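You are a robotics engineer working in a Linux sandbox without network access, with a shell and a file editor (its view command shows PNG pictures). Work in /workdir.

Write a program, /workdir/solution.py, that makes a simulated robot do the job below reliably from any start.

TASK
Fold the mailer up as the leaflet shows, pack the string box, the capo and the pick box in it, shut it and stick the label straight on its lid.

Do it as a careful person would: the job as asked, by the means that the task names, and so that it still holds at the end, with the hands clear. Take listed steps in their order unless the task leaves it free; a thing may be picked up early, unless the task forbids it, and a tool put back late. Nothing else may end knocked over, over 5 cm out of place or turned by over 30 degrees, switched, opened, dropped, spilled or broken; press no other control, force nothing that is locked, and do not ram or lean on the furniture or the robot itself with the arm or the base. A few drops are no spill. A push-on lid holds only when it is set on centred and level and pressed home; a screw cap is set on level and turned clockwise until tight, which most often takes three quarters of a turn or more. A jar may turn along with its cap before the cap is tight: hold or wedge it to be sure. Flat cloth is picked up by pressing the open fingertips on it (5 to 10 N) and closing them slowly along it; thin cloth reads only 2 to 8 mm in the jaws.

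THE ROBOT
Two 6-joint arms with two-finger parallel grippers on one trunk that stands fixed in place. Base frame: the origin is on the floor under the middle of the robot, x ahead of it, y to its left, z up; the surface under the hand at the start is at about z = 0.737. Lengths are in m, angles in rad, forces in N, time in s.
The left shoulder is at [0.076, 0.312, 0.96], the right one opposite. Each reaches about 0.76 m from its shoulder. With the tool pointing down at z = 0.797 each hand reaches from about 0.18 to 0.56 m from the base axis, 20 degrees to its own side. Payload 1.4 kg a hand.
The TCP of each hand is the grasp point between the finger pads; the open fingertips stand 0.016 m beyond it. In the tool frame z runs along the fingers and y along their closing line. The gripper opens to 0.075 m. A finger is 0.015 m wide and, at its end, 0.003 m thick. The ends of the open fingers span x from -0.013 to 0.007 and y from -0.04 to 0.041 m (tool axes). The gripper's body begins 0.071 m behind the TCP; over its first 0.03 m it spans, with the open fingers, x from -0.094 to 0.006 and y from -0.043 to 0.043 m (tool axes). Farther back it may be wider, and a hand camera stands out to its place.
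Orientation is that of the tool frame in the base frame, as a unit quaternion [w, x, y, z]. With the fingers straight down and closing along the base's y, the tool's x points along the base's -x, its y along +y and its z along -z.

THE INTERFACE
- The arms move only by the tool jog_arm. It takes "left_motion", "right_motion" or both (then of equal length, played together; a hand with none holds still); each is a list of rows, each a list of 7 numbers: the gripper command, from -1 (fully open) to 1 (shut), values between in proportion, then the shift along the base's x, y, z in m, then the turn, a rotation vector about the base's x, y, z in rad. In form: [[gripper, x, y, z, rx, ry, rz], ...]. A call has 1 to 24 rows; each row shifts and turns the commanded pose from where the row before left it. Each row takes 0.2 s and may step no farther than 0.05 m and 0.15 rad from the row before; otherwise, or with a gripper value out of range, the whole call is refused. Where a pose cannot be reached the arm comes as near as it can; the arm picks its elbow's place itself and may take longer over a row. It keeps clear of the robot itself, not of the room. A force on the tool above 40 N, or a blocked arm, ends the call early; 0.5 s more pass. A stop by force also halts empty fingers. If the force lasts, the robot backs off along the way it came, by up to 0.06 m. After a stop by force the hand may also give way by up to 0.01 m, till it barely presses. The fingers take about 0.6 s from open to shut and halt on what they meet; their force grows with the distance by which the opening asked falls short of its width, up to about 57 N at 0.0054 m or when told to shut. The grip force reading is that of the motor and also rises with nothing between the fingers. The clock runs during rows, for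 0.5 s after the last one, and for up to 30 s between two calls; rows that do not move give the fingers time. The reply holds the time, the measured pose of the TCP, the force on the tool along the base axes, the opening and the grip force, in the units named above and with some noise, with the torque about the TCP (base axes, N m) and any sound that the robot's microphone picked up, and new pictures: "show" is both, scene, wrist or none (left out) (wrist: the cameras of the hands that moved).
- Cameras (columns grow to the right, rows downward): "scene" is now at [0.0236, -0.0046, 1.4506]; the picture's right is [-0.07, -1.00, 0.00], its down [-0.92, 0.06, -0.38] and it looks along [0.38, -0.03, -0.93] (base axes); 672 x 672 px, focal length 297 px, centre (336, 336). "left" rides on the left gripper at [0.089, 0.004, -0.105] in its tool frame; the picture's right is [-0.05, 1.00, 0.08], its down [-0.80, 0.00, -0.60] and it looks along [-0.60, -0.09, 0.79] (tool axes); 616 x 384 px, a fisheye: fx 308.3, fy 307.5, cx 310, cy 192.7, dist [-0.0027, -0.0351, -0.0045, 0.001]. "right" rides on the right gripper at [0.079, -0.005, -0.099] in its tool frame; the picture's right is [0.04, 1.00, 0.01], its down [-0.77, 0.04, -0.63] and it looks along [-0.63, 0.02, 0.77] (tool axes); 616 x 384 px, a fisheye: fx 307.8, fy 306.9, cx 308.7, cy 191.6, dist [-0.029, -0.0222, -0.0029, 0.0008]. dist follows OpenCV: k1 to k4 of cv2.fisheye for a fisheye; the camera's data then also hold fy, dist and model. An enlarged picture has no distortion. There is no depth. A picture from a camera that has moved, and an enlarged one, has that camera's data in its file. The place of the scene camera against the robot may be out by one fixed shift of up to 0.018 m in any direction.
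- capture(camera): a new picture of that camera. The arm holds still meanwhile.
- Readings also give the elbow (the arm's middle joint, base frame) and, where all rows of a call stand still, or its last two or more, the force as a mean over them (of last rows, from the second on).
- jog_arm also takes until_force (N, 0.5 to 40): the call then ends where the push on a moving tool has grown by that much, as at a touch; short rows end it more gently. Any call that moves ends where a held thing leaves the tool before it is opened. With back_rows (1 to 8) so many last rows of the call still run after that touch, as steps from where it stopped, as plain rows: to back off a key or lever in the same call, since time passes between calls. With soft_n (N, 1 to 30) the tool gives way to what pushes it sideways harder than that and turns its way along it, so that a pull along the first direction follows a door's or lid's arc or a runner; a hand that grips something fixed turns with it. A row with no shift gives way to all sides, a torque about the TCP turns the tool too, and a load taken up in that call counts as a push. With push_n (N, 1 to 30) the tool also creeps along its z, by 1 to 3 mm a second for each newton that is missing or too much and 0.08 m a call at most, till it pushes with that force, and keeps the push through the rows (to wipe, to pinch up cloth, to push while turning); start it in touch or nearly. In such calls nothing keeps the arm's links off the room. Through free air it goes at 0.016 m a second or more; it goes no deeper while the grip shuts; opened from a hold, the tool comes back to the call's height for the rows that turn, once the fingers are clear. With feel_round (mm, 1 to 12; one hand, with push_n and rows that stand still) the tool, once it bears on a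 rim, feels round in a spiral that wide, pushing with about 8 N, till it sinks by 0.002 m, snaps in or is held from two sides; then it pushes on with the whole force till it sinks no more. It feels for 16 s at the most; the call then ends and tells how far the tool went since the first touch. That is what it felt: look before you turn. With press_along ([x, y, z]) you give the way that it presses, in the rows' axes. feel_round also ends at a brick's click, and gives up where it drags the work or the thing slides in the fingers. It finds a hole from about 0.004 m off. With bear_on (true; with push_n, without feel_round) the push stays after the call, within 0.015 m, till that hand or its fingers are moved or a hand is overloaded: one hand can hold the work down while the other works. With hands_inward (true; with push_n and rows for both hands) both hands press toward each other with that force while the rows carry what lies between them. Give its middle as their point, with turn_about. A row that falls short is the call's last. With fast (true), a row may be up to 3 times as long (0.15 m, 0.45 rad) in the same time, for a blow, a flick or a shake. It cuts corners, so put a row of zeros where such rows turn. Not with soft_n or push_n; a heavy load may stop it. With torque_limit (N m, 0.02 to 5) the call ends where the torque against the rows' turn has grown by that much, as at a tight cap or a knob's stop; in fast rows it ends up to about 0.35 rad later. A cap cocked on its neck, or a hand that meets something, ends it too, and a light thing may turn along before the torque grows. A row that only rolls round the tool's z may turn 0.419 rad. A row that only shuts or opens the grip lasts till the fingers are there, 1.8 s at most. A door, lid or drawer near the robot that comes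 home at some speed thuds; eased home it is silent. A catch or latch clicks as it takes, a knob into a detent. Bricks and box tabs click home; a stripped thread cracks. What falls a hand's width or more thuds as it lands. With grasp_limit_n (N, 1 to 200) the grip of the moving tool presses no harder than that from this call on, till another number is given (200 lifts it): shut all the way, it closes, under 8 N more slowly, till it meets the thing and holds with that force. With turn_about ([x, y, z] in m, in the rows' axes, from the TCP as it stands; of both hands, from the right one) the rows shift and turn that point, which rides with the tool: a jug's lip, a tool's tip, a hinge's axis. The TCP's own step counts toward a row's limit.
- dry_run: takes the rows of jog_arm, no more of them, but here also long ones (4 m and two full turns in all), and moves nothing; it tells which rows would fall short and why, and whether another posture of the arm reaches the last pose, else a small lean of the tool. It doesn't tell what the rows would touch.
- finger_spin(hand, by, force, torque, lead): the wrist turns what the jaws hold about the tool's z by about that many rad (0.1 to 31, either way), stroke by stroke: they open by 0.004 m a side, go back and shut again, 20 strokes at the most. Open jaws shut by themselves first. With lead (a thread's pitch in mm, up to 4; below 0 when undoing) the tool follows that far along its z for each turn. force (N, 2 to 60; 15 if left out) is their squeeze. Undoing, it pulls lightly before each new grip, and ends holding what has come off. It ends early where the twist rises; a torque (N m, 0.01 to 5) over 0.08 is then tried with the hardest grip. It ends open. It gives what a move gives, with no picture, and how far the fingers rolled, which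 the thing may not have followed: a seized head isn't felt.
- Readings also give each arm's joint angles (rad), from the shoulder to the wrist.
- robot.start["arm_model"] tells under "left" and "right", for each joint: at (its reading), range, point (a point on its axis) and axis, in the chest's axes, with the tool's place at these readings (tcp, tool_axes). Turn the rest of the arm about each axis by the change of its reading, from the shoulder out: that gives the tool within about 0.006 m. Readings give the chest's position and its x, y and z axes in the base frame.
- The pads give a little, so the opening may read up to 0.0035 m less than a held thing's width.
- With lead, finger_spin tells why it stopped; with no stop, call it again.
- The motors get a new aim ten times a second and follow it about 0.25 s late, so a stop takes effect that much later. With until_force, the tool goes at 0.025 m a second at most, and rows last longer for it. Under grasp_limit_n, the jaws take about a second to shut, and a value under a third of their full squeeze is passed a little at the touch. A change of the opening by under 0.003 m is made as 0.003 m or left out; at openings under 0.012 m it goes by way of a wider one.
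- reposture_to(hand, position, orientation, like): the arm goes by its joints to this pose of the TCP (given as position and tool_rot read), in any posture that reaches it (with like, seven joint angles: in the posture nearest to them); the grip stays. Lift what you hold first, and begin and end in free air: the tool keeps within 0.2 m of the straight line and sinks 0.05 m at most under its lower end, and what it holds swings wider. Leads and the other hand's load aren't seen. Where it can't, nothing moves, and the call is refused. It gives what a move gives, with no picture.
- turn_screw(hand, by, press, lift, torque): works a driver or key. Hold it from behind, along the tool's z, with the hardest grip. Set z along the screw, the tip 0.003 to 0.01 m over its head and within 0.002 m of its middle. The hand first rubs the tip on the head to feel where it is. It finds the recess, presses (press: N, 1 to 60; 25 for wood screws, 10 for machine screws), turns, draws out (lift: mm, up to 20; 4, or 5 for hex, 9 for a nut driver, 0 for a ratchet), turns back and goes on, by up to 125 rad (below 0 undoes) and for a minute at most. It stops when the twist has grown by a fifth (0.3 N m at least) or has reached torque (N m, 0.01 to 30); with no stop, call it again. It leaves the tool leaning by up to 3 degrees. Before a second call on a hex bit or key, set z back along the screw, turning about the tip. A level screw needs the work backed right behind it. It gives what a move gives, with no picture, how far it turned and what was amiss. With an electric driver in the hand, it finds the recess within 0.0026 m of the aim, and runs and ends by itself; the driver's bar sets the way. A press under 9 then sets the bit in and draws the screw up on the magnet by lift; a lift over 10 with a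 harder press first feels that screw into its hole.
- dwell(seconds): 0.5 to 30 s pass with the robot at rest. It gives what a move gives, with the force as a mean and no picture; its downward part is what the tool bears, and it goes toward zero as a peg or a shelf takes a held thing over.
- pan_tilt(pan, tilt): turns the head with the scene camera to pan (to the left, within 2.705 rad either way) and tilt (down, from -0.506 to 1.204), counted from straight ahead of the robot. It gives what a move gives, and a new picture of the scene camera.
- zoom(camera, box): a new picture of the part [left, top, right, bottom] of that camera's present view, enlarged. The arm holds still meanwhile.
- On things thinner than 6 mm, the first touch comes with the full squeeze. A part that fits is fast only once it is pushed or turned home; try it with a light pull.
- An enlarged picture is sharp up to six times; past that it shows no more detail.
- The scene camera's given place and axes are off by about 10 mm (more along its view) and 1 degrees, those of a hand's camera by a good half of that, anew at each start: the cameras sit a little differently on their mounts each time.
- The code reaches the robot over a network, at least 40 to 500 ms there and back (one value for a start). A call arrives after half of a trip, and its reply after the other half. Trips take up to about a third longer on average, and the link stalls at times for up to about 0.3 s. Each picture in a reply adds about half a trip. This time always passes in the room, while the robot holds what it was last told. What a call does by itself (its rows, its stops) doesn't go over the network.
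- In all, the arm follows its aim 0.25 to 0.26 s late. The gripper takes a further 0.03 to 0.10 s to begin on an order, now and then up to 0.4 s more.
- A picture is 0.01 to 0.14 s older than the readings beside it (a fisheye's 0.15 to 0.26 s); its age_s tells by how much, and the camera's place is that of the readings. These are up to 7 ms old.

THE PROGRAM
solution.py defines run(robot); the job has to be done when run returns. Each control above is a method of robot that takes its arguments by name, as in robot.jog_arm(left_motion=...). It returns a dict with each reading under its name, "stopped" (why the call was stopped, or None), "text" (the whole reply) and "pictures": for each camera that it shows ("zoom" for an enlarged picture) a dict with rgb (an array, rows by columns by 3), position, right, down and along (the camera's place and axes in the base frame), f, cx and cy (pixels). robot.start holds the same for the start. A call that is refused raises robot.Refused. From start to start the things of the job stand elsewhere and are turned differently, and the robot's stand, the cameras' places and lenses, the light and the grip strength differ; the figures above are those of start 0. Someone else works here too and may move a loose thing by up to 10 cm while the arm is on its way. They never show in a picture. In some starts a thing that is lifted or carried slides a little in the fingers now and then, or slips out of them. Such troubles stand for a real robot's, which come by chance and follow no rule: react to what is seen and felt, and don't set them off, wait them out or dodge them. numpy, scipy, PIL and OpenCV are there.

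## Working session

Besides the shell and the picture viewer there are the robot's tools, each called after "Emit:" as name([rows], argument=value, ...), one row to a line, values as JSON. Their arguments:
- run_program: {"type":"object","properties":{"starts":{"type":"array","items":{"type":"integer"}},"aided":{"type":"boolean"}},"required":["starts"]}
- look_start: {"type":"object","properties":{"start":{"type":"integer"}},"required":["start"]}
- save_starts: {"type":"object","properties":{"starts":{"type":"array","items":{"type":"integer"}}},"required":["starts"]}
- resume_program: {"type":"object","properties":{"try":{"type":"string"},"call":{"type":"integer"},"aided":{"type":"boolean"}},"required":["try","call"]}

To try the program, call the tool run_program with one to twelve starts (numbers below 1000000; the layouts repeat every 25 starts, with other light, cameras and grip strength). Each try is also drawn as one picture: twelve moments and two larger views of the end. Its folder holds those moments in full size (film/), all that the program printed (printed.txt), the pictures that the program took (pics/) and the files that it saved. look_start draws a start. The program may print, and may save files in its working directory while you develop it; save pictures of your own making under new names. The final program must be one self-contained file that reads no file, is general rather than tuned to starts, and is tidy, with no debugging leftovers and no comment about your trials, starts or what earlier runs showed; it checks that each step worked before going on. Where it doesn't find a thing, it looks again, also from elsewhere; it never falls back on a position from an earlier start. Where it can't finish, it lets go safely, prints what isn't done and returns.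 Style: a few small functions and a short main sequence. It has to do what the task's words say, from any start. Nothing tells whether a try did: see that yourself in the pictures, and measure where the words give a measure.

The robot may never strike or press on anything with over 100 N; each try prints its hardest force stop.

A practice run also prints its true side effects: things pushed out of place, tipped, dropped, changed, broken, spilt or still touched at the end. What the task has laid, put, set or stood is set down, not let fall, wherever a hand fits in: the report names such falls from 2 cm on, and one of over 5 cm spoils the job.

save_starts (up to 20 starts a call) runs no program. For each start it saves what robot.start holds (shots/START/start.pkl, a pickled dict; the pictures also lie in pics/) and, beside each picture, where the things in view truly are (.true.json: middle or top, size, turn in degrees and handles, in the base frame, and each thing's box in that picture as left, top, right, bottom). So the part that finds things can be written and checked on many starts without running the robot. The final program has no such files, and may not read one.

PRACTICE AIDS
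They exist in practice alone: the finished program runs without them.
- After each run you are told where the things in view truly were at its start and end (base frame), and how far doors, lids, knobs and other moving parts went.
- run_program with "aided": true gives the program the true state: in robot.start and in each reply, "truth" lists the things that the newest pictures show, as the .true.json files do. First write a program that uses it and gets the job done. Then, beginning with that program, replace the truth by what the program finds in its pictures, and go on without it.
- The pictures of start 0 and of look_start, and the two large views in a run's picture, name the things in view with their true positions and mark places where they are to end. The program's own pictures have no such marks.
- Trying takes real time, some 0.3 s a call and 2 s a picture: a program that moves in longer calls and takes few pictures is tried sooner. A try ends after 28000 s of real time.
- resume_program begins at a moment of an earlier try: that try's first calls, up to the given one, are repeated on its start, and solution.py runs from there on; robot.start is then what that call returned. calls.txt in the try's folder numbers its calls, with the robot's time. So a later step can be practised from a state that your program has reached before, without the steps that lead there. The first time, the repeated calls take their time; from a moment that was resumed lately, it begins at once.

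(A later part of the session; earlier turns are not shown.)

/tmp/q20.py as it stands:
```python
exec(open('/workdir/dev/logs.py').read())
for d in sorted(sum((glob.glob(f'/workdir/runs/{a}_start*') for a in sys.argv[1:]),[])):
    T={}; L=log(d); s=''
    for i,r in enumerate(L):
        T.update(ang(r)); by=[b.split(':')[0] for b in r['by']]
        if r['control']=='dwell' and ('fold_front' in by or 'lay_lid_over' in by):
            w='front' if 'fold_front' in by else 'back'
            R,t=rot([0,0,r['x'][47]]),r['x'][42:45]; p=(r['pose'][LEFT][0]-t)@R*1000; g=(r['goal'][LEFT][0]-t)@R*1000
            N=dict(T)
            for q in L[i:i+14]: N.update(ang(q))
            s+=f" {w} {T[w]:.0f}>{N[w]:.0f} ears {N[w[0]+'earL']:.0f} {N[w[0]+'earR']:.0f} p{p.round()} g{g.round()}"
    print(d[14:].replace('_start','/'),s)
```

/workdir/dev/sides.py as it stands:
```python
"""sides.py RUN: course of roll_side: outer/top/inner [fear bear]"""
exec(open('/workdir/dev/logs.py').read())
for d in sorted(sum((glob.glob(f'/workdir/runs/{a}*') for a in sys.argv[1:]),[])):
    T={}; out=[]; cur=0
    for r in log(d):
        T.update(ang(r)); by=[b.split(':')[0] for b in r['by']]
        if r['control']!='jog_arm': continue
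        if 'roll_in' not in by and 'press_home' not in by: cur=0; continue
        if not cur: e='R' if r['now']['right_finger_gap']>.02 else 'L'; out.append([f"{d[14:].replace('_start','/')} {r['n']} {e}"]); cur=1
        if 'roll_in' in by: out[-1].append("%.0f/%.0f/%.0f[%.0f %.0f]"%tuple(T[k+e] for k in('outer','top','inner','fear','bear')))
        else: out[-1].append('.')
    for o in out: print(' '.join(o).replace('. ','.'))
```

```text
truly, at the start (base frame, m): mailer middle [0.357, -0.066, 0.733], turned -92.0 degrees; string box middle [0.365, 0.272, 0.746], turned -84.0 degrees; mailer inside top [0.361, -0.066, 0.735], turned -92.0 degrees; capo middle [0.452, 0.286, 0.748], turned -81.0 degrees; pick box middle [0.543, 0.309, 0.746], turned -127.0 degrees; label middle [0.452, -0.309, 0.807], turned -91.0 degrees; mailer front wall middle [0.269, -0.063, 0.733], turned to 0.0 degrees (shut 90.0, open 0.0); mailer right front ear middle [0.266, -0.185, 0.733], turned to -0.0 degrees (shut 90.0, open 0.0); mailer left front ear middle [0.273, 0.059, 0.733], turned to -0.0 degrees (shut 90.0, open 0.0); mailer right outer wall middle [0.354, -0.192, 0.733], turned to 0.0 degrees (shut 90.0, open 0.0); mailer left outer wall middle [0.361, 0.06, 0.733], turned to 0.0 degrees (shut 90.0, open 0.0); mailer back wall middle [0.446, -0.068, 0.733], turned to -0.0 degrees (shut 90.0, open 0.0); mailer right wall top middle [0.353, -0.223, 0.733], turned to 0.0 degrees (shut 90.0, open 0.0); mailer left wall top middle [0.362, 0.091, 0.733], turned to 0.0 degrees (shut 90.0, open 0.0); mailer right inner wall middle [0.352, -0.253, 0.733], turned to 0.0 degrees (shut 90.0, open 0.0); mailer left inner wall middle [0.363, 0.121, 0.733], turned to 0.0 degrees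 (shut 90.0, open 0.0)
truly, at the end (base frame, m): mailer middle [0.297, -0.168, 0.733], turned -5.0 degrees; string box middle [0.364, 0.275, 0.746], turned -84.0 degrees; mailer inside top [0.297, -0.164, 0.735], turned -5.0 degrees; capo middle [0.452, 0.289, 0.748], turned -81.0 degrees; pick box middle [0.543, 0.312, 0.746], turned -127.0 degrees; label middle [0.452, -0.309, 0.807], turned -91.0 degrees; mailer front wall middle [0.291, -0.232, 0.76], turned to 84.1 degrees (shut 90.0, open 0.0); mailer tuck flap middle [0.301, -0.118, 0.932], turned to 1.2 degrees (shut 90.0, open 0.0); mailer left front ear middle [0.201, -0.196, 0.762], turned to 93.2 degrees (shut 90.0, open 0.0); mailer right front ear middle [0.385, -0.213, 0.762], turned to 95.6 degrees (shut 90.0, open 0.0); label feeder middle [0.49, -0.31, 0.769], turned -91.0 degrees; empty can middle [0.088, -0.676, 0.95], turned -179.0 degrees; mailer lid middle [0.302, -0.111, 0.848], turned to 3.9 degrees (shut 90.0, open 0.0); spares tray middle [0.452, 0.29, 0.737], turned -81.0 degrees; mailer left lid wing middle [0.195, -0.102, 0.85], turned to 1.3 degrees (shut 90.0, open 0.0); mailer right lid wing middle [0.409, -0.121, 0.85], turned to 0.1 degrees (shut 90.0, open 0.0)
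truly, parts that move: mailer front wall turns from 90 (shut) to 0 (open) degrees: 0 at the start, 0 to 158.9 on the way, 84.1 at the end; mailer right front ear turns from 90 (shut) to 0 (open) degrees: -0 at the start, -72.1 to 168.3 on the way, 95.6 at the end; mailer left front ear turns from 90 (shut) to 0 (open) degrees: -0 at the start, -72.1 to 164.4 on the way, 93.2 at the end; mailer right outer wall turns from 90 (shut) to 0 (open) degrees: 0 at the start, 0 to 1.6 on the way, 0 at the end; mailer left outer wall turns from 90 (shut) to 0 (open) degrees: 0 at the start, -3.3 to 0 on the way, -0.3 at the end; mailer back wall turns from 90 (shut) to 0 (open) degrees: -0 at the start, -0 to 151.9 on the way, 90.4 at the end; mailer right wall top turns from 90 (shut) to 0 (open) degrees: 0 at the start, -0.1 to 0.1 on the way, 0.1 at the end; mailer left wall top turns from 90 (shut) to 0 (open) degrees: 0 at the start, 0 to 1.3 on the way, 0.9 at the end

start 69: the program ran to its end; ended at 1449 s after 790 calls; force stops 0; side effects: none; picture: runs/121_start69/film.png
truly, at the start (base frame, m): mailer middle [0.423, 0.12, 0.751], turned -76.0 degrees; string box middle [0.355, 0.494, 0.765], turned -85.0 degrees; mailer inside top [0.427, 0.121, 0.753], turned -76.0 degrees; capo middle [0.437, 0.506, 0.765], turned -81.0 degrees; pick box middle [0.504, 0.537, 0.764], turned -59.0 degrees; label middle [0.516, -0.172, 0.825], turned -78.0 degrees; mailer front wall middle [0.337, 0.099, 0.751], turned to 0.0 degrees (shut 90.0, open 0.0); mailer right front ear middle [0.367, -0.02, 0.751], turned to -0.0 degrees (shut 90.0, open 0.0); mailer left front ear middle [0.309, 0.218, 0.751], turned to -0.0 degrees (shut 90.0, open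 0.0); mailer right outer wall middle [0.453, -0.003, 0.751], turned to 0.0 degrees (shut 90.0, open 0.0); mailer right wall top middle [0.46, -0.033, 0.751], turned to 0.0 degrees (shut 90.0, open 0.0); mailer right inner wall middle [0.467, -0.062, 0.751], turned to 0.0 degrees (shut 90.0, open 0.0); mailer left outer wall middle [0.393, 0.242, 0.751], turned to 0.0 degrees (shut 90.0, open 0.0); mailer left wall top middle [0.386, 0.272, 0.751], turned to 0.0 degrees (shut 90.0, open 0.0); mailer back wall middle [0.509, 0.141, 0.751], turned to -0.0 degrees (shut 90.0, open 0.0); mailer right back ear middle [0.537, 0.022, 0.751], turned to 0.0 degrees (shut 90.0, open 0.0)
truly, at the end (base frame, m): mailer middle [0.334, 0.247, 0.751], turned -44.0 degrees; string box middle [0.385, 0.224, 0.763], turned -133.0 degrees; label middle [0.516, -0.172, 0.825], turned -78.0 degrees; empty can middle [0.21, -0.562, 0.971], turned -171.0 degrees; mailer left lid wing middle [0.268, 0.306, 0.823], turned to 87.8 degrees (shut 90.0, open 0.0); mailer left wall top middle [0.265, 0.312, 0.806], turned to 94.5 degrees (shut 90.0, open 0.0); mailer left back ear middle [0.288, 0.337, 0.777], turned to 89.6 degrees (shut 90.0, open 0.0); mailer left outer wall middle [0.262, 0.315, 0.779], turned to 89.5 degrees (shut 90.0, open 0.0); mailer left inner wall middle [0.267, 0.31, 0.779], turned to 84.8 degrees (shut 90.0, open 0.0); mailer left front ear middle [0.241, 0.288, 0.777], turned to 89.5 degrees (shut 90.0, open 0.0); empty can middle [0.127, -0.576, 0.971], turned -171.0 degrees; mailer lid middle [0.341, 0.254, 0.839], turned to 55.4 degrees (shut 90.0, open 0.0); mailer tuck flap middle [0.291, 0.202, 0.863], turned to 54.3 degrees (shut 90.0, open 0.0); spares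 tray middle [0.437, 0.506, 0.755], turned -81.0 degrees; mailer back wall middle [0.376, 0.291, 0.779], turned to 91.4 degrees (shut 90.0, open 0.0); mailer front wall middle [0.292, 0.202, 0.778], turned to 90.9 degrees (shut 90.0, open 0.0)
truly, parts that move: mailer front wall turns from 90 (shut) to 0 (open) degrees: 0 at the start, 0 to 158.5 on the way, 90.9 at the end; mailer right front ear turns from 90 (shut) to 0 (open) degrees: -0 at the start, -70.7 to 167.5 on the way, 89.5 at the end; mailer left front ear turns from 90 (shut) to 0 (open) degrees: -0 at the start, -70.7 to 166.1 on the way, 89.5 at the end; mailer right outer wall turns from 90 (shut) to 0 (open) degrees: 0 at the start, 0 to 90.5 on the way, 89.5 at the end; mailer right wall top turns from 90 (shut) to 0 (open) degrees: 0 at the start, -0.3 to 146.5 on the way, 90 at the end; mailer right inner wall turns from 90 (shut) to 0 (open) degrees: 0 at the start, -0.6 to 106.7 on the way, 89.3 at the end; mailer left outer wall turns from 90 (shut) to 0 (open) degrees: 0 at the start, -2.7 to 90.5 on the way, 89.5 at the end; mailer left wall top turns from 90 (shut) to 0 (open) degrees: 0 at the start, 0 to 157.5 on the way, 94.5 at the end

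start 71: the program ran to its end; ended at 1421 s after 759 calls; force stops 0; side effects: none; picture: runs/121_start71/film.png
truly, at the start (base frame, m): mailer middle [0.44, 0.008, 0.739], turned -47.0 degrees; string box middle [0.489, 0.391, 0.753], turned -101.0 degrees; mailer inside top [0.443, 0.011, 0.74], turned -47.0 degrees; capo middle [0.568, 0.38, 0.753], turned -98.0 degrees; pick box middle [0.64, 0.364, 0.753], turned -59.0 degrees; label middle [0.48, -0.263, 0.812], turned -100.0 degrees; label feeder middle [0.518, -0.27, 0.775], turned -100.0 degrees; black player clock key middle [0.288, 0.745, 0.782], slid to -0.0 (shut 0.0, open 0.003); clock reset key middle [0.237, 0.761, 0.779], slid to -0.0 (shut 0.0, open 0.003); white player clock key middle [0.186, 0.777, 0.782], slid to -0.0 (shut 0.0, open 0.003); chess clock middle [0.237, 0.761, 0.749], turned 163.0 degrees; mailer right front ear middle [0.459, -0.141, 0.739], turned to -0.0 degrees (shut 90.0, open 0.0); sandwich press switch middle [0.537, -0.707, 0.925], turned to -7.0 degrees (shut -7.0, open 7.0); mailer front wall middle [0.375, -0.052, 0.739], turned to 0.0 degrees (shut 90.0, open 0.0); mailer right inner wall middle [0.567, -0.129, 0.739], turned to 0.0 degrees (shut 90.0, open 0.0); mailer right wall top middle [0.546, -0.107, 0.739], turned to 0.0 degrees (shut 90.0, open 0.0)
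truly, at the end (base frame, m): mailer middle [0.449, -0.004, 0.739], turned -76.0 degrees; mailer inside top [0.453, -0.003, 0.74], turned -76.0 degrees; pick box middle [0.44, 0.05, 0.751], turned 14.0 degrees; label middle [0.459, -0.02, 0.794], turned -76.0 degrees; empty can middle [0.07, -0.607, 0.957], turned 174.0 degrees; black player clock key middle [0.288, 0.745, 0.782], slid to -0.0 (shut 0.0, open 0.003); label feeder middle [0.518, -0.27, 0.775], turned -100.0 degrees; chess clock middle [0.237, 0.761, 0.749], turned 163.0 degrees; empty can middle [-0.014, -0.597, 0.957], turned 174.0 degrees; mailer right front ear middle [0.439, -0.104, 0.765], turned to 89.5 degrees (shut 90.0, open 0.0); mailer right wall top middle [0.472, -0.096, 0.794], turned to 82.4 degrees (shut 90.0, open 0.0); mailer right outer wall middle [0.473, -0.099, 0.767], turned to 89.5 degrees (shut 90.0, open 0.0); mailer right inner wall middle [0.471, -0.093, 0.768], turned to 96.8 degrees (shut 90.0, open 0.0); mailer right lid wing middle [0.47, -0.089, 0.771], turned to 88.9 degrees (shut 90.0, open 0.0); spares tray middle [0.568, 0.38, 0.743], turned -98.0 degrees; mailer front wall middle [0.389, -0.019, 0.766], turned to 89.3 degrees (shut 90.0, open 0.0)
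truly, parts that move: black player clock key slides from 0 (shut) to 3 (open) mm: -0 at the start, -0 to -0 on the way, -0 at the end; clock reset key slides from 0 (shut) to 3 (open) mm: -0 at the start, -0 to -0 on the way, -0 at the end; white player clock key slides from 0 (shut) to 3 (open) mm: -0 at the start, -0 to -0 on the way, -0 at the end; mailer right front ear turns from 90 (shut) to 0 (open) degrees: -0 at the start, -69.4 to 169.9 on the way, 89.5 at the end; sandwich press switch turns from -7 (shut) to 7 (open) degrees: -7 at the start, -7 to -7 on the way, -7 at the end; mailer front wall turns from 90 (shut) to 0 (open) degrees: 0 at the start, 0 to 158.2 on the way, 89.3 at the end; mailer right inner wall turns from 90 (shut) to 0 (open) degrees: 0 at the start, 0 to 109.4 on the way, 96.8 at the end; mailer right wall top turns from 90 (shut) to 0 (open) degrees: 0 at the start, -0.2 to 142.5 on the way, 82.4 at the end

start 72: the program ran to its end; ended at 1203 s after 648 calls; force stops 0; side effects: none; picture: runs/121_start72/film.png
truly, at the start (base frame, m): mailer middle [0.359, 0.205, 0.744], turned -62.0 degrees; string box middle [0.552, 0.567, 0.757], turned -140.0 degrees; mailer inside top [0.362, 0.207, 0.745], turned -62.0 degrees; capo middle [0.532, 0.651, 0.759], turned -78.0 degrees; pick box middle [0.506, 0.735, 0.757], turned 38.0 degrees; label middle [0.558, -0.072, 0.817], turned -78.0 degrees; mailer right front ear middle [0.339, 0.056, 0.744], turned to -0.0 degrees (shut 90.0, open 0.0); mailer front wall middle [0.281, 0.163, 0.744], turned to 0.0 degrees (shut 90.0, open 0.0); mailer right outer wall middle [0.418, 0.094, 0.744], turned to 0.0 degrees (shut 90.0, open 0.0); mailer right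 wall top middle [0.433, 0.067, 0.744], turned to 0.0 degrees (shut 90.0, open 0.0); mailer right inner wall middle [0.447, 0.04, 0.744], turned to 0.0 degrees (shut 90.0, open 0.0); black player clock key middle [0.067, 0.853, 0.787], slid to -0.0 (shut 0.0, open 0.003); clock reset key middle [0.015, 0.865, 0.784], slid to -0.0 (shut 0.0, open 0.003); mailer right back ear middle [0.494, 0.139, 0.744], turned to 0.0 degrees (shut 90.0, open 0.0); mailer left front ear middle [0.224, 0.271, 0.744], turned to -0.0 degrees (shut 90.0, open 0.0); chess clock middle [0.015, 0.865, 0.754], turned 167.0 degrees
truly, at the end (base frame, m): mailer middle [0.35, 0.096, 0.744], turned -98.0 degrees; string box middle [0.34, 0.047, 0.755], turned 171.0 degrees; mailer inside top [0.354, 0.096, 0.745], turned -98.0 degrees; capo middle [0.354, 0.096, 0.757], turned 172.0 degrees; pick box middle [0.357, 0.151, 0.755], turned -8.0 degrees; label middle [0.559, -0.072, 0.817], turned -78.0 degrees; empty can middle [0.285, -0.524, 0.961], turned -165.0 degrees; empty can middle [0.202, -0.546, 0.961], turned -165.0 degrees; mailer left wall top middle [0.363, 0.191, 0.799], turned to 91.2 degrees (shut 90.0, open 0.0); mailer right lid wing middle [0.38, 0.003, 0.861], turned to 86.4 degrees (shut 90.0, open 0.0); mailer left lid wing middle [0.428, 0.193, 0.861], turned to 0.3 degrees (shut 90.0, open 0.0); mailer left outer wall middle [0.364, 0.194, 0.772], turned to 89.5 degrees (shut 90.0, open 0.0); mailer left inner wall middle [0.363, 0.187, 0.772], turned to 88.1 degrees (shut 90.0, open 0.0); mailer right wall top middle [0.336, 0.002, 0.799], turned to 82.6 degrees (shut 90.0, open 0.0); mailer right outer wall middle [0.336, -0.001, 0.772], turned to 89.5 degrees (shut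 90.0, open 0.0); mailer left back ear middle [0.398, 0.186, 0.771], turned to 89.5 degrees (shut 90.0, open 0.0)
truly, parts that move: mailer right front ear turns from 90 (shut) to 0 (open) degrees: -0 at the start, -18.4 to 168 on the way, 89.5 at the end; mailer front wall turns from 90 (shut) to 0 (open) degrees: 0 at the start, 0 to 142.8 on the way, 89.9 at the end; mailer right outer wall turns from 90 (shut) to 0 (open) degrees: 0 at the start, 0 to 90.5 on the way, 89.5 at the end; mailer right wall top turns from 90 (shut) to 0 (open) degrees: 0 at the start, -0.4 to 156.9 on the way, 82.6 at the end; mailer right inner wall turns from 90 (shut) to 0 (open) degrees: 0 at the start, -4.7 to 105.3 on the way, 96.6 at the end; black player clock key slides from 0 (shut) to 3 (open) mm: -0 at the start, -0 to -0 on the way, -0 at the end; clock reset key slides from 0 (shut) to 3 (open) mm: -0 at the start, -0 to -0 on the way, -0 at the end; mailer right back ear turns from 90 (shut) to 0 (open) degrees: 0 at the start, -18.5 to 166.8 on the way, 89.5 at the end

start 77: the program ran to its end; ended at 1640 s after 834 calls; force stops 0; side effects: none; picture: runs/121_start77/film.png
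truly, at the start (base frame, m): mailer middle [0.359, 0.099, 0.748], turned -66.0 degrees; string box middle [0.312, 0.398, 0.762], turned -82.0 degrees; mailer inside top [0.363, 0.101, 0.749], turned -66.0 degrees; capo middle [0.39, 0.413, 0.762], turned -79.0 degrees; pick box middle [0.471, 0.404, 0.762], turned 101.0 degrees; label middle [0.503, -0.22, 0.821], turned -81.0 degrees; mailer left inner wall middle [0.282, 0.27, 0.748], turned to 0.0 degrees (shut 90.0, open 0.0); mailer left wall top middle [0.294, 0.242, 0.748], turned to 0.0 degrees (shut 90.0, open 0.0); mailer left outer wall middle [0.307, 0.214, 0.748], turned to 0.0 degrees (shut 90.0, open 0.0); mailer left front ear middle [0.229, 0.174, 0.748], turned to -0.0 degrees (shut 90.0, open 0.0); mailer left back ear middle [0.389, 0.247, 0.748], turned to 0.0 degrees (shut 90.0, open 0.0); spares tray middle [0.39, 0.413, 0.752], turned -79.0 degrees; mailer left lid wing middle [0.477, 0.27, 0.748], turned to 0.0 degrees (shut 90.0, open 0.0); label feeder middle [0.541, -0.214, 0.784], turned -81.0 degrees; mailer front wall middle [0.278, 0.063, 0.748], turned to 0.0 degrees (shut 90.0, open 0.0); mailer back wall middle [0.44, 0.136, 0.748], turned to -0.0 degrees (shut 90.0, open 0.0)
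truly, at the end (base frame, m): mailer middle [0.48, 0.031, 0.748], turned -72.0 degrees; mailer inside top [0.484, 0.032, 0.749], turned -72.0 degrees; pick box middle [0.448, 0.077, 0.76], turned -162.0 degrees; label middle [0.494, 0.016, 0.803], turned -71.0 degrees; spares tray middle [0.39, 0.413, 0.752], turned -79.0 degrees; empty can middle [0.21, -0.656, 0.96], turned -169.0 degrees; label feeder middle [0.541, -0.214, 0.784], turned -81.0 degrees; mailer right front ear middle [0.477, -0.07, 0.775], turned to 89.5 degrees (shut 90.0, open 0.0); mailer right wall top middle [0.51, -0.059, 0.804], turned to 80.3 degrees (shut 90.0, open 0.0); mailer right outer wall middle [0.511, -0.062, 0.776], turned to 89.6 degrees (shut 90.0, open 0.0); mailer right inner wall middle [0.509, -0.055, 0.777], turned to 98.8 degrees (shut 90.0, open 0.0); mailer right lid wing middle [0.507, -0.052, 0.78], turned to 88.9 degrees (shut 90.0, open 0.0); mailer front wall middle [0.421, 0.012, 0.775], turned to 89.4 degrees (shut 90.0, open 0.0)
truly, parts that move: mailer left inner wall turns from 90 (shut) to 0 (open) degrees: 0 at the start, -3.5 to 110 on the way, 86.8 at the end; mailer left wall top turns from 90 (shut) to 0 (open) degrees: 0 at the start, 0 to 157 on the way, 93.1 at the end; mailer left outer wall turns from 90 (shut) to 0 (open) degrees: 0 at the start, -2.7 to 90.6 on the way, 89.5 at the end; mailer left front ear turns from 90 (shut) to 0 (open) degrees: -0 at the start, -29.4 to 164.3 on the way, 89.5 at the end; mailer left back ear turns from 90 (shut) to 0 (open) degrees: 0 at the start, -40.6 to 169.5 on the way, 89.6 at the end; mailer left lid wing turns from 90 (shut) to 0 (open) degrees: 0 at the start, -0.1 to 144.4 on the way, 88.2 at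 the end; mailer front wall turns from 90 (shut) to 0 (open) degrees: 0 at the start, 0 to 146.9 on the way, 89.4 at the end; mailer back wall turns from 90 (shut) to 0 (open) degrees: -0 at the start, -0 to 151.4 on the way, 91.3 at the end

start 84: the program ran to its end; ended at 1484 s after 771 calls; force stops 1, the hardest at 40 N; side effects: pa label is still touched; picture: runs/121_start84/film.png
truly, at the start (base frame, m): mailer middle [0.474, 0.046, 0.737], turned -94.0 degrees; string box middle [0.505, 0.445, 0.75], turned -99.0 degrees; mailer inside top [0.478, 0.046, 0.738], turned -94.0 degrees; capo middle [0.584, 0.437, 0.751], turned -96.0 degrees; pick box middle [0.653, 0.41, 0.75], turned 91.0 degrees; label middle [0.565, -0.272, 0.81], turned -91.0 degrees; empty can middle [0.176, -0.604, 0.957], turned 179.0 degrees; mailer right inner wall middle [0.461, -0.141, 0.737], turned to 0.0 degrees (shut 90.0, open 0.0); label feeder middle [0.603, -0.273, 0.773], turned -91.0 degrees; clock reset key middle [0.298, 0.823, 0.781], slid to -0.0 (shut 0.0, open 0.003); mailer right wall top middle [0.463, -0.11, 0.737], turned to 0.0 degrees (shut 90.0, open 0.0); white player clock key middle [0.243, 0.839, 0.783], slid to -0.0 (shut 0.0, open 0.003); black player clock key middle [0.352, 0.806, 0.783], slid to -0.0 (shut 0.0, open 0.003); mailer right front ear middle [0.378, -0.07, 0.737], turned to -0.0 degrees (shut 90.0, open 0.0); chess clock middle [0.298, 0.823, 0.749], turned 163.0 degrees; mailer right outer wall middle [0.465, -0.08, 0.737], turned to 0.0 degrees (shut 90.0, open 0.0)
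truly, at the end (base frame, m): mailer middle [0.461, -0.006, 0.737], turned -73.0 degrees; pick box middle [0.435, 0.043, 0.748], turned 17.0 degrees; label middle [0.287, -0.333, 0.91], turned 127.0 degrees; empty can middle [0.176, -0.604, 0.957], turned 179.0 degrees; empty can middle [0.091, -0.602, 0.957], turned 179.0 degrees; mailer left wall top middle [0.433, 0.084, 0.791], turned to 92.7 degrees (shut 90.0, open 0.0); mailer left outer wall middle [0.432, 0.088, 0.764], turned to 89.5 degrees (shut 90.0, open 0.0); spares tray middle [0.584, 0.437, 0.741], turned -96.0 degrees; mailer left inner wall middle [0.434, 0.081, 0.764], turned to 87.3 degrees (shut 90.0, open 0.0); mailer left lid wing middle [0.434, 0.077, 0.77], turned to 88.0 degrees (shut 90.0, open 0.0); mailer right wall top middle [0.49, -0.097, 0.792], turned to 82.6 degrees (shut 90.0, open 0.0); label feeder middle [0.603, -0.273, 0.773], turned -91.0 degrees; mailer right outer wall middle [0.491, -0.101, 0.764], turned to 89.5 degrees (shut 90.0, open 0.0); mailer right lid wing middle [0.487, -0.09, 0.77], turned to 88.9 degrees (shut 90.0, open 0.0); mailer right inner wall middle [0.488, -0.094, 0.765], turned to 96.6 degrees (shut 90.0, open 0.0); mailer front wall middle [0.402, -0.025, 0.764], turned to 89.3 degrees (shut 90.0, open 0.0)
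truly, parts that move: mailer right inner wall turns from 90 (shut) to 0 (open) degrees: 0 at the start, -2.1 to 106.8 on the way, 96.6 at the end; clock reset key slides from 0 (shut) to 3 (open) mm: -0 at the start, -0 to -0 on the way, -0 at the end; mailer right wall top turns from 90 (shut) to 0 (open) degrees: 0 at the start, -0.2 to 156.1 on the way, 82.6 at the end; white player clock key slides from 0 (shut) to 3 (open) mm: -0 at the start, -0 to -0 on the way, -0 at the end; black player clock key slides from 0 (shut) to 3 (open) mm: -0 at the start, -0 to -0 on the way, -0 at the end; mailer right front ear turns from 90 (shut) to 0 (open) degrees: -0 at the start, -51.4 to 166.5 on the way, 89.5 at the end; mailer right outer wall turns from 90 (shut) to 0 (open) degrees: 0 at the start, -0.1 to 90.6 on the way, 89.5 at the end; mailer left front ear turns from 90 (shut) to 0 (open) degrees: -0 at the start, -51.6 to 160.1 on the way, 89.5 at the end

start 89: the program ran to its end; ended at 1844 s after 928 calls; force stops 1, the hardest at 40 N; side effects: none; picture: runs/121_start89/film.png
truly, at the start (base frame, m): mailer middle [0.393, 0.112, 0.737], turned -103.0 degrees; string box middle [0.386, 0.468, 0.751], turned -85.0 degrees; mailer inside top [0.397, 0.111, 0.739], turned -103.0 degrees; capo middle [0.468, 0.479, 0.752], turned -82.0 degrees; pick box middle [0.541, 0.51, 0.751], turned 87.0 degrees; label middle [0.551, -0.199, 0.811], turned -84.0 degrees; mailer right front ear middle [0.28, 0.012, 0.737], turned to -0.0 degrees (shut 90.0, open 0.0); mailer right outer wall middle [0.365, -0.011, 0.737], turned to 0.0 degrees (shut 90.0, open 0.0); mailer front wall middle [0.306, 0.132, 0.737], turned to 0.0 degrees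 (shut 90.0, open 0.0); mailer right wall top middle [0.358, -0.041, 0.737], turned to 0.0 degrees (shut 90.0, open 0.0); mailer right inner wall middle [0.351, -0.071, 0.737], turned to 0.0 degrees (shut 90.0, open 0.0); spares tray middle [0.468, 0.479, 0.741], turned -82.0 degrees; mailer left front ear middle [0.334, 0.25, 0.737], turned to -0.0 degrees (shut 90.0, open 0.0); mailer right back ear middle [0.451, -0.026, 0.737], turned to 0.0 degrees (shut 90.0, open 0.0); mailer left inner wall middle [0.434, 0.295, 0.737], turned to 0.0 degrees (shut 90.0, open 0.0); mailer left wall top middle [0.427, 0.265, 0.737], turned to 0.0 degrees (shut 90.0, open 0.0)
truly, at the end (base frame, m): mailer middle [0.446, 0.053, 0.737], turned -74.0 degrees; label middle [0.455, 0.037, 0.792], turned -73.0 degrees; empty can middle [0.197, -0.571, 0.95], turned -174.0 degrees; empty can middle [0.113, -0.58, 0.95], turned -174.0 degrees; spares tray middle [0.468, 0.479, 0.741], turned -82.0 degrees; label feeder middle [0.589, -0.195, 0.773], turned -84.0 degrees; mailer right front ear middle [0.439, -0.048, 0.764], turned to 89.5 degrees (shut 90.0, open 0.0); mailer right wall top middle [0.473, -0.038, 0.793], turned to 80.0 degrees (shut 90.0, open 0.0); mailer right outer wall middle [0.473, -0.041, 0.765], turned to 89.6 degrees (shut 90.0, open 0.0); mailer right inner wall middle [0.471, -0.034, 0.766], turned to 99.2 degrees (shut 90.0, open 0.0); mailer right lid wing middle [0.47, -0.031, 0.769], turned to 88.9 degrees (shut 90.0, open 0.0); mailer left wall top middle [0.419, 0.145, 0.792], turned to 92.3 degrees (shut 90.0, open 0.0); sandwich press switch middle [0.675, -0.57, 0.923], turned to -7.0 degrees (shut -7.0, open 7.0); mailer left front ear middle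 [0.386, 0.135, 0.764], turned to 89.5 degrees (shut 90.0, open 0.0); mailer left outer wall middle [0.418, 0.148, 0.765], turned to 89.5 degrees (shut 90.0, open 0.0)
truly, parts that move: mailer right front ear turns from 90 (shut) to 0 (open) degrees: -0 at the start, -29.1 to 167.3 on the way, 89.5 at the end; mailer right outer wall turns from 90 (shut) to 0 (open) degrees: 0 at the start, 0 to 90.5 on the way, 89.6 at the end; mailer front wall turns from 90 (shut) to 0 (open) degrees: 0 at the start, 0 to 147.1 on the way, 89.4 at the end; mailer right wall top turns from 90 (shut) to 0 (open) degrees: 0 at the start, -0.2 to 149.9 on the way, 80 at the end; mailer right inner wall turns from 90 (shut) to 0 (open) degrees: 0 at the start, -1.6 to 106.1 on the way, 99.2 at the end; mailer left front ear turns from 90 (shut) to 0 (open) degrees: -0 at the start, -30.2 to 169.1 on the way, 89.5 at the end; mailer right back ear turns from 90 (shut) to 0 (open) degrees: 0 at the start, -35.9 to 159.8 on the way, 89.6 at the end; mailer left inner wall turns from 90 (shut) to 0 (open) degrees: 0 at the start, -0.7 to 109.8 on the way, 87.1 at the end

start 90: the program ran to its end; ended at 1445 s after 719 calls; force stops 0; side effects: none; picture: runs/121_start90/film.png
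truly, at the start (base frame, m): mailer middle [0.476, 0.047, 0.749], turned -52.0 degrees; string box middle [0.39, 0.36, 0.762], turned -89.0 degrees; mailer inside top [0.479, 0.05, 0.75], turned -52.0 degrees; capo middle [0.474, 0.367, 0.764], turned -85.0 degrees; pick box middle [0.549, 0.385, 0.763], turned -111.0 degrees; label middle [0.551, -0.286, 0.822], turned -83.0 degrees; mailer left front ear middle [0.332, 0.088, 0.749], turned to -0.0 degrees (shut 90.0, open 0.0); clock reset key middle [0.117, 0.668, 0.792], slid to -0.0 (shut 0.0, open 0.003); black player clock key middle [0.167, 0.69, 0.794], slid to -0.0 (shut 0.0, open 0.003); mailer front wall middle [0.407, -0.008, 0.749], turned to 0.0 degrees (shut 90.0, open 0.0); white player clock key middle [0.066, 0.645, 0.794], slid to -0.0 (shut 0.0, open 0.003); chess clock middle [0.117, 0.668, 0.76], turned -156.0 degrees; mailer left outer wall middle [0.398, 0.146, 0.749], turned to 0.0 degrees (shut 90.0, open 0.0); mailer left wall top middle [0.379, 0.17, 0.749], turned to 0.0 degrees (shut 90.0, open 0.0); mailer left inner wall middle [0.36, 0.194, 0.749], turned to 0.0 degrees (shut 90.0, open 0.0); mailer right front ear middle [0.484, -0.103, 0.749], turned to -0.0 degrees (shut 90.0, open 0.0)
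truly, at the end (base frame, m): mailer middle [0.367, -0.003, 0.749], turned -80.0 degrees; mailer inside top [0.371, -0.003, 0.75], turned -80.0 degrees; label middle [0.369, -0.021, 0.803], turned -80.0 degrees; white player clock key middle [0.066, 0.645, 0.794], slid to -0.0 (shut 0.0, open 0.003); empty can middle [0.246, -0.718, 0.961], turned -171.0 degrees; chess clock middle [0.117, 0.668, 0.76], turned -156.0 degrees; empty can middle [0.162, -0.732, 0.961], turned -171.0 degrees; spares tray middle [0.474, 0.367, 0.753], turned -85.0 degrees; mailer right front ear middle [0.349, -0.103, 0.776], turned to 89.5 degrees (shut 90.0, open 0.0); mailer right wall top middle [0.383, -0.097, 0.805], turned to 82.3 degrees (shut 90.0, open 0.0); mailer right outer wall middle [0.384, -0.1, 0.777], turned to 89.5 degrees (shut 90.0, open 0.0); mailer right inner wall middle [0.383, -0.093, 0.778], turned to 96.9 degrees (shut 90.0, open 0.0); mailer right lid wing middle [0.381, -0.089, 0.781], turned to 88.9 degrees (shut 90.0, open 0.0); label feeder middle [0.588, -0.281, 0.785], turned -83.0 degrees; mailer left wall top middle [0.351, 0.09, 0.804], turned to 91.6 degrees (shut 90.0, open 0.0)
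truly, parts that move: mailer left front ear turns from 90 (shut) to 0 (open) degrees: -0 at the start, -71.1 to 167.9 on the way, 89.5 at the end; clock reset key slides from 0 (shut) to 3 (open) mm: -0 at the start, -0 to -0 on the way, -0 at the end; black player clock key slides from 0 (shut) to 3 (open) mm: -0 at the start, -0 to -0 on the way, -0 at the end; mailer front wall turns from 90 (shut) to 0 (open) degrees: 0 at the start, 0 to 158.7 on the way, 89.3 at the end; white player clock key slides from 0 (shut) to 3 (open) mm: -0 at the start, -0 to -0 on the way, -0 at the end; mailer left outer wall turns from 90 (shut) to 0 (open) degrees: 0 at the start, -1.1 to 90.5 on the way, 89.5 at the end; mailer left wall top turns from 90 (shut) to 0 (open) degrees: 0 at the start, 0 to 155.6 on the way, 91.6 at the end; mailer left inner wall turns from 90 (shut) to 0 (open) degrees: 0 at the start, -1.6 to 111.6 on the way, 88.6 at the end

start 99: the program ran to its end; ended at 1920 s after 1019 calls; force stops 0; side effects: none; picture: runs/121_start99/film.png
truly, at the start (base frame, m): mailer middle [0.423, 0.059, 0.742], turned -178.0 degrees; string box middle [0.37, 0.367, 0.757], turned -98.0 degrees; mailer inside top [0.423, 0.055, 0.744], turned -178.0 degrees; capo middle [0.458, 0.36, 0.758], turned -95.0 degrees; pick box middle [0.548, 0.366, 0.756], turned 167.0 degrees; label middle [0.429, -0.332, 0.816], turned -93.0 degrees; black player clock key middle [0.188, 0.698, 0.79], slid to -0.0 (shut 0.0, open 0.003); clock reset key middle [0.13, 0.701, 0.788], slid to -0.0 (shut 0.0, open 0.003); chess clock middle [0.13, 0.701, 0.755], turned 177.0 degrees; white player clock key middle [0.072, 0.703, 0.79], slid to -0.0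 (shut 0.0, open 0.003); label feeder middle [0.467, -0.334, 0.778], turned -93.0 degrees; mailer tuck flap middle [0.434, -0.201, 0.742], turned to -0.0 degrees (shut 90.0, open 0.0); mailer right lid wing middle [0.323, -0.124, 0.742], turned to 0.0 degrees (shut 90.0, open 0.0); mailer lid middle [0.43, -0.117, 0.742], turned to 0.0 degrees (shut 90.0, open 0.0); spares tray middle [0.458, 0.36, 0.747], turned -95.0 degrees; sandwich press switch middle [0.526, -0.731, 0.929], turned to -7.0 degrees (shut -7.0, open 7.0)
truly, at the end (base frame, m): mailer middle [0.378, -0.018, 0.742], turned -74.0 degrees; mailer inside top [0.382, -0.017, 0.744], turned -74.0 degrees; pick box middle [0.348, 0.032, 0.754], turned -165.0 degrees; label middle [0.383, -0.035, 0.797], turned -74.0 degrees; black player clock key middle [0.188, 0.698, 0.79], slid to -0.0 (shut 0.0, open 0.003); label feeder middle [0.467, -0.334, 0.778], turned -93.0 degrees; empty can middle [0.052, -0.674, 0.959], turned 179.0 degrees; white player clock key middle [0.072, 0.703, 0.79], slid to -0.0 (shut 0.0, open 0.003); chess clock middle [0.13, 0.701, 0.755], turned 177.0 degrees; spares tray middle [0.458, 0.36, 0.747], turned -95.0 degrees; mailer right front ear middle [0.371, -0.119, 0.769], turned to 89.5 degrees (shut 90.0, open 0.0); mailer right wall top middle [0.404, -0.109, 0.798], turned to 82.8 degrees (shut 90.0, open 0.0); mailer right outer wall middle [0.405, -0.113, 0.77], turned to 89.5 degrees (shut 90.0, open 0.0); mailer right inner wall middle [0.403, -0.106, 0.771], turned to 96.4 degrees (shut 90.0, open 0.0); mailer right lid wing middle [0.402, -0.102, 0.775], turned to 88.9 degrees (shut 90.0, open 0.0); mailer front wall middle [0.318, -0.035, 0.77], turned to 89.2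 degrees (shut 90.0, open 0.0)
truly, parts that move: black player clock key slides from 0 (shut) to 3 (open) mm: -0 at the start, -0 to -0 on the way, -0 at the end; clock reset key slides from 0 (shut) to 3 (open) mm: -0 at the start, -0 to -0 on the way, -0 at the end; white player clock key slides from 0 (shut) to 3 (open) mm: -0 at the start, -0 to -0 on the way, -0 at the end; mailer tuck flap turns from 90 (shut) to 0 (open) degrees: -0 at the start, -21.7 to 135.8 on the way, 88.6 at the end; mailer right lid wing turns from 90 (shut) to 0 (open) degrees: 0 at the start, -1.7 to 149.4 on the way, 88.9 at the end; mailer lid turns from 90 (shut) to 0 (open) degrees: 0 at the start, -4.7 to 91 on the way, 90.9 at the end; sandwich press switch turns from -7 (shut) to 7 (open) degrees: -7 at the start, -7 to -7 on the way, -7 at the end; mailer right front ear turns from 90 (shut) to 0 (open) degrees: -0 at the start, -72.3 to 170.9 on the way, 89.5 at the end
```

```bash
cd /workdir; cp -r src old/src_121; python3 dev/sum.py 121 | cut -c1-700; python3 /tmp/q20.py 121 | cut -c1-250; python3 dev/sides.py 121_; python3 dev/lids.py 121 | cut -c1-300
```

```text
== 121_start54 ok t=1574 real 2510 cpu 238 MB 266 | moves 11 | packing×3
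    703 slip; 738 wingR=89~65; 758 cost46; 766 cost51
== 121_start60 ok t=1375 real 2375 cpu 260 MB 256 | moves 5 | squaring mailer up×2 packing×3
    368 STOP
== 121_start61 ok t=1527 real 2483 cpu 211 MB 265 | moves 7 | squaring mailer up×2 packing×4
    384 STOP; 503 slip; 510 packing: fingers are empty; 640 slip
== 121_start67 FAILED folding the right back ear in: Trouble('the mailer is not to be made out') t=10 | moves 10 | front×3
    479 right back ear in: it is not seen where it was; 492 err [100 130 -34]
== 121_start69 FAILED shutting the lid: Trouble('shutting the lid does not work') t=1448 real 2413 cp | moves 12 | squaring mailer up×2 right side×3 packing×3 shutting lid×8
    418 right side : fingers close on nothing; 691 slip; 716 cost211; 719 shutting lid: a hand meets something on its way ; 748 cost455; 751 shutting lid: a hand meets something on its way ; 757 cost467; 767 tuck=55~75; 768 cost358; 778 wingL=88~71; 779 cost322
== 121_start71 ok t=1421 real 2518 cpu 272 MB 283 | moves 8 | squaring mailer up×2 packing×4
    536 packing: it is not seen where it was; 663 slip
== 121_start72 FAILED shutting the lid: Trouble("folding the lid's left wing does not work") t=1203 r | moves 9 | packing×4 left wing×4
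    422 slip; 539 packing: a finger comes down on something; 619 left wing: a hand meets something on its way in; 627 left wing: a hand meets something on its way in
== 121_start77 ok t=1640 real 2807 cpu 360 MB 384 | moves 12 | right side×4 packing×3
    365 cost49t; 515 right side : fingers close on nothing; 537 right side : fingers close on nothing
== 121_start84 FAILED sticking the label on: Trouble('the label is not to be seen') t=1482 real 2637  | moves 8 | back×4 squaring mailer up×2 packing×5
    226 STOP; 226 back : an arm was stopped on its way; 425 STOP; 531 packing: fingers are empty; 573 packing: it is not seen where it was; 715 wingR=89~57; 741 sticking label on: it is not in fingers
== 121_start89 ok t=1844 real 3052 cpu 374 MB 323 | moves 16 | front×3 squaring mailer up×2 right side×3 packing×3
    517 STOP; 587 right side : fingers close on nothing; 836 slip; 871 wingL=89~70
== 121_start90 ok t=1445 real 2568 cpu 312 MB 256 | moves 4 | left front ear in×2 packing×4
    510 slip; 515 packing: fingers are empty; 638 slip
== 121_start99 ok t=1920 real 3112 cpu 251 MB 233 | moves 10 | squaring mailer up×2 right side×9 packing×3
    519 right side : a flap does not come up from table; 555 right side : a flap does not come up from table; 630 right side : fingers close on nothing; 740 right side : fingers close on nothing; 801 topR=82~1; 964 slip
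121/54  front 148>88 ears -6 -15 p[-46.  -8.  19.] g[-45.  -4.  17.] back 150>150 ears -11 -18 p[-31.  14.  28.] g[-45.   8.  24.]
121/60  front 158>92 ears -34 -34 p[-26.  -6.  14.] g[-26.  -4.  17.] back 155>155 ears -26 -28 p[-39.  14.  22.] g[-45.   7.  21.]
121/61  front 159>92 ears -34 -34 p[-27.  -8.  14.] g[-26.  -4.  17.] back 149>149 ears -6 -15 p[-40.  19.  31.] g[-45.   9.  25.]
121/67  front 129>76 ears 9 -0 p[-37. -21.  20.] g[-45.  -7.  23.] front 159>94 ears -40 -40 p[-44.  -6.  15.] g[-45.  -4.  17.] back 152>90 ears -43 -22 p[-35.  14.  27.] g[-45.   8.  24.]
121/69  front 158>93 ears -37 -37 p[-27.  -6.  14.] g[-26.  -4.  17.] back 148>148 ears -4 -13 p[-40.  27.  25.] g[-45.   8.  25.]
121/71  front 158>92 ears -34 -34 p[-29.  -7.  14.] g[-26.  -4.  17.] back 157>157 ears -34 -34 p[-44.  11.  21.] g[-45.   7.  21.]
121/72  front 143>85 ears -3 -7 p[-24. -12.  20.] g[-26.  -4.  17.] back 144>144 ears -3 -7 p[-45.  25.  24.] g[-45.   8.  24.]
121/77  front 147>87 ears -4 -13 p[-49. -10.  18.] g[-45.  -4.  17.] back 151>151 ears -15 -21 p[-35.  17.  23.] g[-45.   7.  21.]
121/84  front 153>90 ears -24 -25 p[-28.  -7.  16.] g[-26.  -4.  17.] back 157>157 ears -34 -35 p[-43.  10.  23.] g[-45.   7.  21.]
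121/89  front 147>88 ears -4 -14 p[-47.  -9.  18.] g[-45.  -4.  17.] back 158>158 ears -35 -36 p[-44.  10.  22.] g[-45.   7.  21.] front 145>88 ears -4 -13 p[-45. -13.  19.] g[-45.  -4.  17.]
121/90  front 159>93 ears -37 -37 p[-28.  -5.  14.] g[-26.  -4.  17.] back 156>156 ears -30 -30 p[-44.  12.  22.] g[-45.   7.  21.]
121/99  front 159>93 ears -38 -38 p[-28.  -7.  15.] g[-26.  -4.  17.] back 151>151 ears -14 -20 p[-31.  15.  29.] g[-45.   8.  25.]
121/54 449 L 91/67/53[99 97] 91/68/69[96 95] .........
121/54 521 R 90/100/40[94 94] ....
121/60 366 L 90/99/40[93 92] ....
121/60 422 R 90/99/39[94 94] ....
121/61 382 L 90/98/40[93 93] ....
121/61 436 R 90/99/42[93 93] ....
121/69 388 L 90/99/43[94 93] .......
121/69 470 R 90/100/35[94 91] ....
121/71 413 L 90/99/40[90 93] ....
121/71 480 R 90/99/39[93 91] ....
121/72 421 L 91/78/59[94 94] .....
121/72 476 R 90/99/41[94 93] ....
121/77 487 L 91/91/48[94 94] ....
121/77 588 R 91/99/39[94 94] ....
121/84 423 L 90/98/42[90 90] ....
121/84 489 R 91/99/37[94 94] ....
121/89 514 L 91/76/46[95 98] 91/85/51[94 96] .........
121/89 635 R 90/100/32[94 90] .......
121/90 408 L 89/98/45[91 91] ....
121/90 462 R 90/100/38[90 94] ....
121/99 459 L 90/99/37[93 93] .......
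121/99 791 R 91/99/41[94 94] ....
121/54 693 crea 0/46 3/47 6/52 9/62 12/74 15/86 20/101 22/116 17/126 12/165(-6) 13/165(-11) 13/165(-11) 8/98(-11) => 8/98
121/54 714 lead 8/98 8/101 8/113 14/125 17/126 22/126 26/126 33/126 40/124 48/124(-6) 49/123(-6) 50/141(-10) 57/140(-10) 67/140(-8) 71/128(-8) 75/124(-8) 76/101(-8) 82/99(-9) 85/98(-10) 91/98(-15) 91/98(-15) => 91/98
121/60 584 crea 1/46(3) 3/49(3) 7/56(3) 12/55(3) 15/58(3) 20/65(3) 27/77(3) 30/88(7) 46/93(11) 50/92(14)t3 38/138(14)t3 23/80(14) => 23/80
121/60 603 lead 23/80 26/84 30/97(9) 34/113(9) 40/113(9) 47/113(9) 52/113(9) 54/111(9) 54/110(8) 55/109(7) 56/126(5) 63/125(5) 72/124(7) 75/106(8) 78/99(7) 79/98(7) 84/95(5) 88/92(3) 89/90(3) 91/89 91/89 => 91/89
121/61 627 crea 1/46(3) 4/48(3) 8/50(3) 11/55(3) 14/63(3) 18/72(3) 24/83(3) 35/84(11) 42/96(11) 30/133(10) 30/139(13) 31/139(17) 31/139(17) 20/80(16) => 20/80
121/61 652 lead 20/80 22/86 26/100 30/116 33/122 38/123 43/123 48/123 52/122(-4) 52/121(-4) 54/138(-7) 48/135(-5) 54/138 58/137 65/136 71/136 78/120(-3) 81/111(-3) 81/97 86/93(-7) 90/90(-7) 91/89(-7) 91/89(-7) => 91/89
121/69 657 crea 0/48 3/50 6/55 9/64 11/77 14/85 20/100 25/116 20/125 20/164(-4) 9/96(-5) => 9/96
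121/69 674 lead 9/96 10/100 11/114 15/126 19/128 24/128 26/130 27/133(-6) 27/133(-11) 27/133(-15) 27/133(-19) 27/132(-21) 28/132(-21) 28/132(-21) 28/132(-21) 28/132(-21) 23/152(-30) 22/149(-34) 22/149(-34) 27/149(-34) 28/149(-36) 30/149(-36) 32/149(-36) 35/149(-36) 38/150(-36) 40/150(-36) 42/150(-36
121/69 726 lead 29/96 29/96 30/96 36/104 43/108 49/110 52/111 52/126 58/126 67/124 71/123 70/102 73/101(-6) 80/98(-9) 86/95(-9) 90/95(-9) 55/95(-10) => 55/95
121/71 651 crea 1/47 3/49 7/51 10/56 14/62 19/71 26/82 34/90(3) 42/111(3) 20/160 23/160 23/160 19/95 => 19/95
121/71 674 lead 18/94 19/96 21/105 26/119 30/123 34/124 38/125 43/125 48/124(-5) 50/124(-5) 52/140(-8) 59/140(-8) 69/140(-8) 74/131(-8) 75/127(-6) 75/101(-6) 81/97(-8) 84/95(-12) 87/95(-12) 90/94(-12) 91/94(-12) 91/94(-12) => 91/94
121/77 735 crea -1/47 1/49 4/50 8/51 11/60 16/73 19/86 27/100 25/123(4) 18/166 11/96 => 11/96
121/77 753 lead 11/96 11/96 13/115 17/126 22/128 28/129 32/130 37/129(-4) 43/129(-10) 46/129(-13) 48/144(-16) 55/144(-16) 67/146(-15) 71/135(-14) 69/133(-6) 69/133(-6) 75/100(-11) 81/97(-15) 89/96(-15) 91/96(-15) 91/96(-15) => 91/96
121/84 672 crea 2/48(4) 3/48(4) 6/56(4) 9/62(4) 12/70(4) 17/82(4) 20/95(4) 20/112(7) 20/123(7) 22/162 9/94 => 9/94
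121/84 689 lead 9/94 11/100 11/116 14/128 18/129 22/131 26/131 30/131 34/131(-4) 40/130(-5) 47/128(-11) 49/142(-14) 58/143(-14) 68/144(-11) 71/133(-11) 73/130 72/130(-4) 72/101(-6) 80/98(-14) 88/94(-14) 91/94(-14) 91/94(-14) 91/94(-14) => 91/94
121/89 824 crea 1/46(3) 3/49(3) 7/52(3) 10/58(3) 13/66(3) 17/76(3) 22/90(3) 29/108(4) 28/123(8) 19/166 18/165 18/165 12/98 => 12/98
121/89 847 lead 12/98 12/98 13/109 17/122 22/124 26/125 30/126 36/126 41/126(-4) 47/125(-9) 49/141(-11) 59/141(-11) 67/141(-9) 72/126(-9) 73/127(-8) 76/100(-7) 81/98(-10) 86/97(-12) 91/97(-14) 91/97(-14) => 91/97
121/90 628 crea -0/47(3) 3/48(3) 6/52(3) 9/57(3) 12/68(3) 17/78(3) 22/92(3) 23/109(5) 22/125(5) 15/166 15/166(-3) 15/166(-3) 11/98(-3) => 11/98
121/90 649 lead 11/98 11/99 12/115 17/127 21/129 26/129 30/129 34/130 40/129(-5) 47/127(-7) 50/143(-10) 57/143(-10) 68/143(-10) 73/131(-10) 72/130 68/128 69/126 72/102 80/98(-7) 87/98(-7) 89/97(-7) 91/96(-7) 91/96(-7) => 91/96
121/99 932 crea -0/48 2/50 6/51 11/52 15/58 20/68 26/77 35/82(6) 48/89(7) 39/136(7) 21/78(7) => 21/78
121/99 952 lead 21/78 23/82 28/97(7) 36/106(8) 42/109(8) 47/110(8) 53/110(8) 53/110(8) 54/108(8) 56/123(7) 53/120(8) 53/120(8) 59/119(9) 66/117(11) 72/116(12) 75/100(12) 78/99(12) 78/99(12) 79/99(11) 83/96(11) 88/92(11) 91/89(11) 91/89(11) => 91/89
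```

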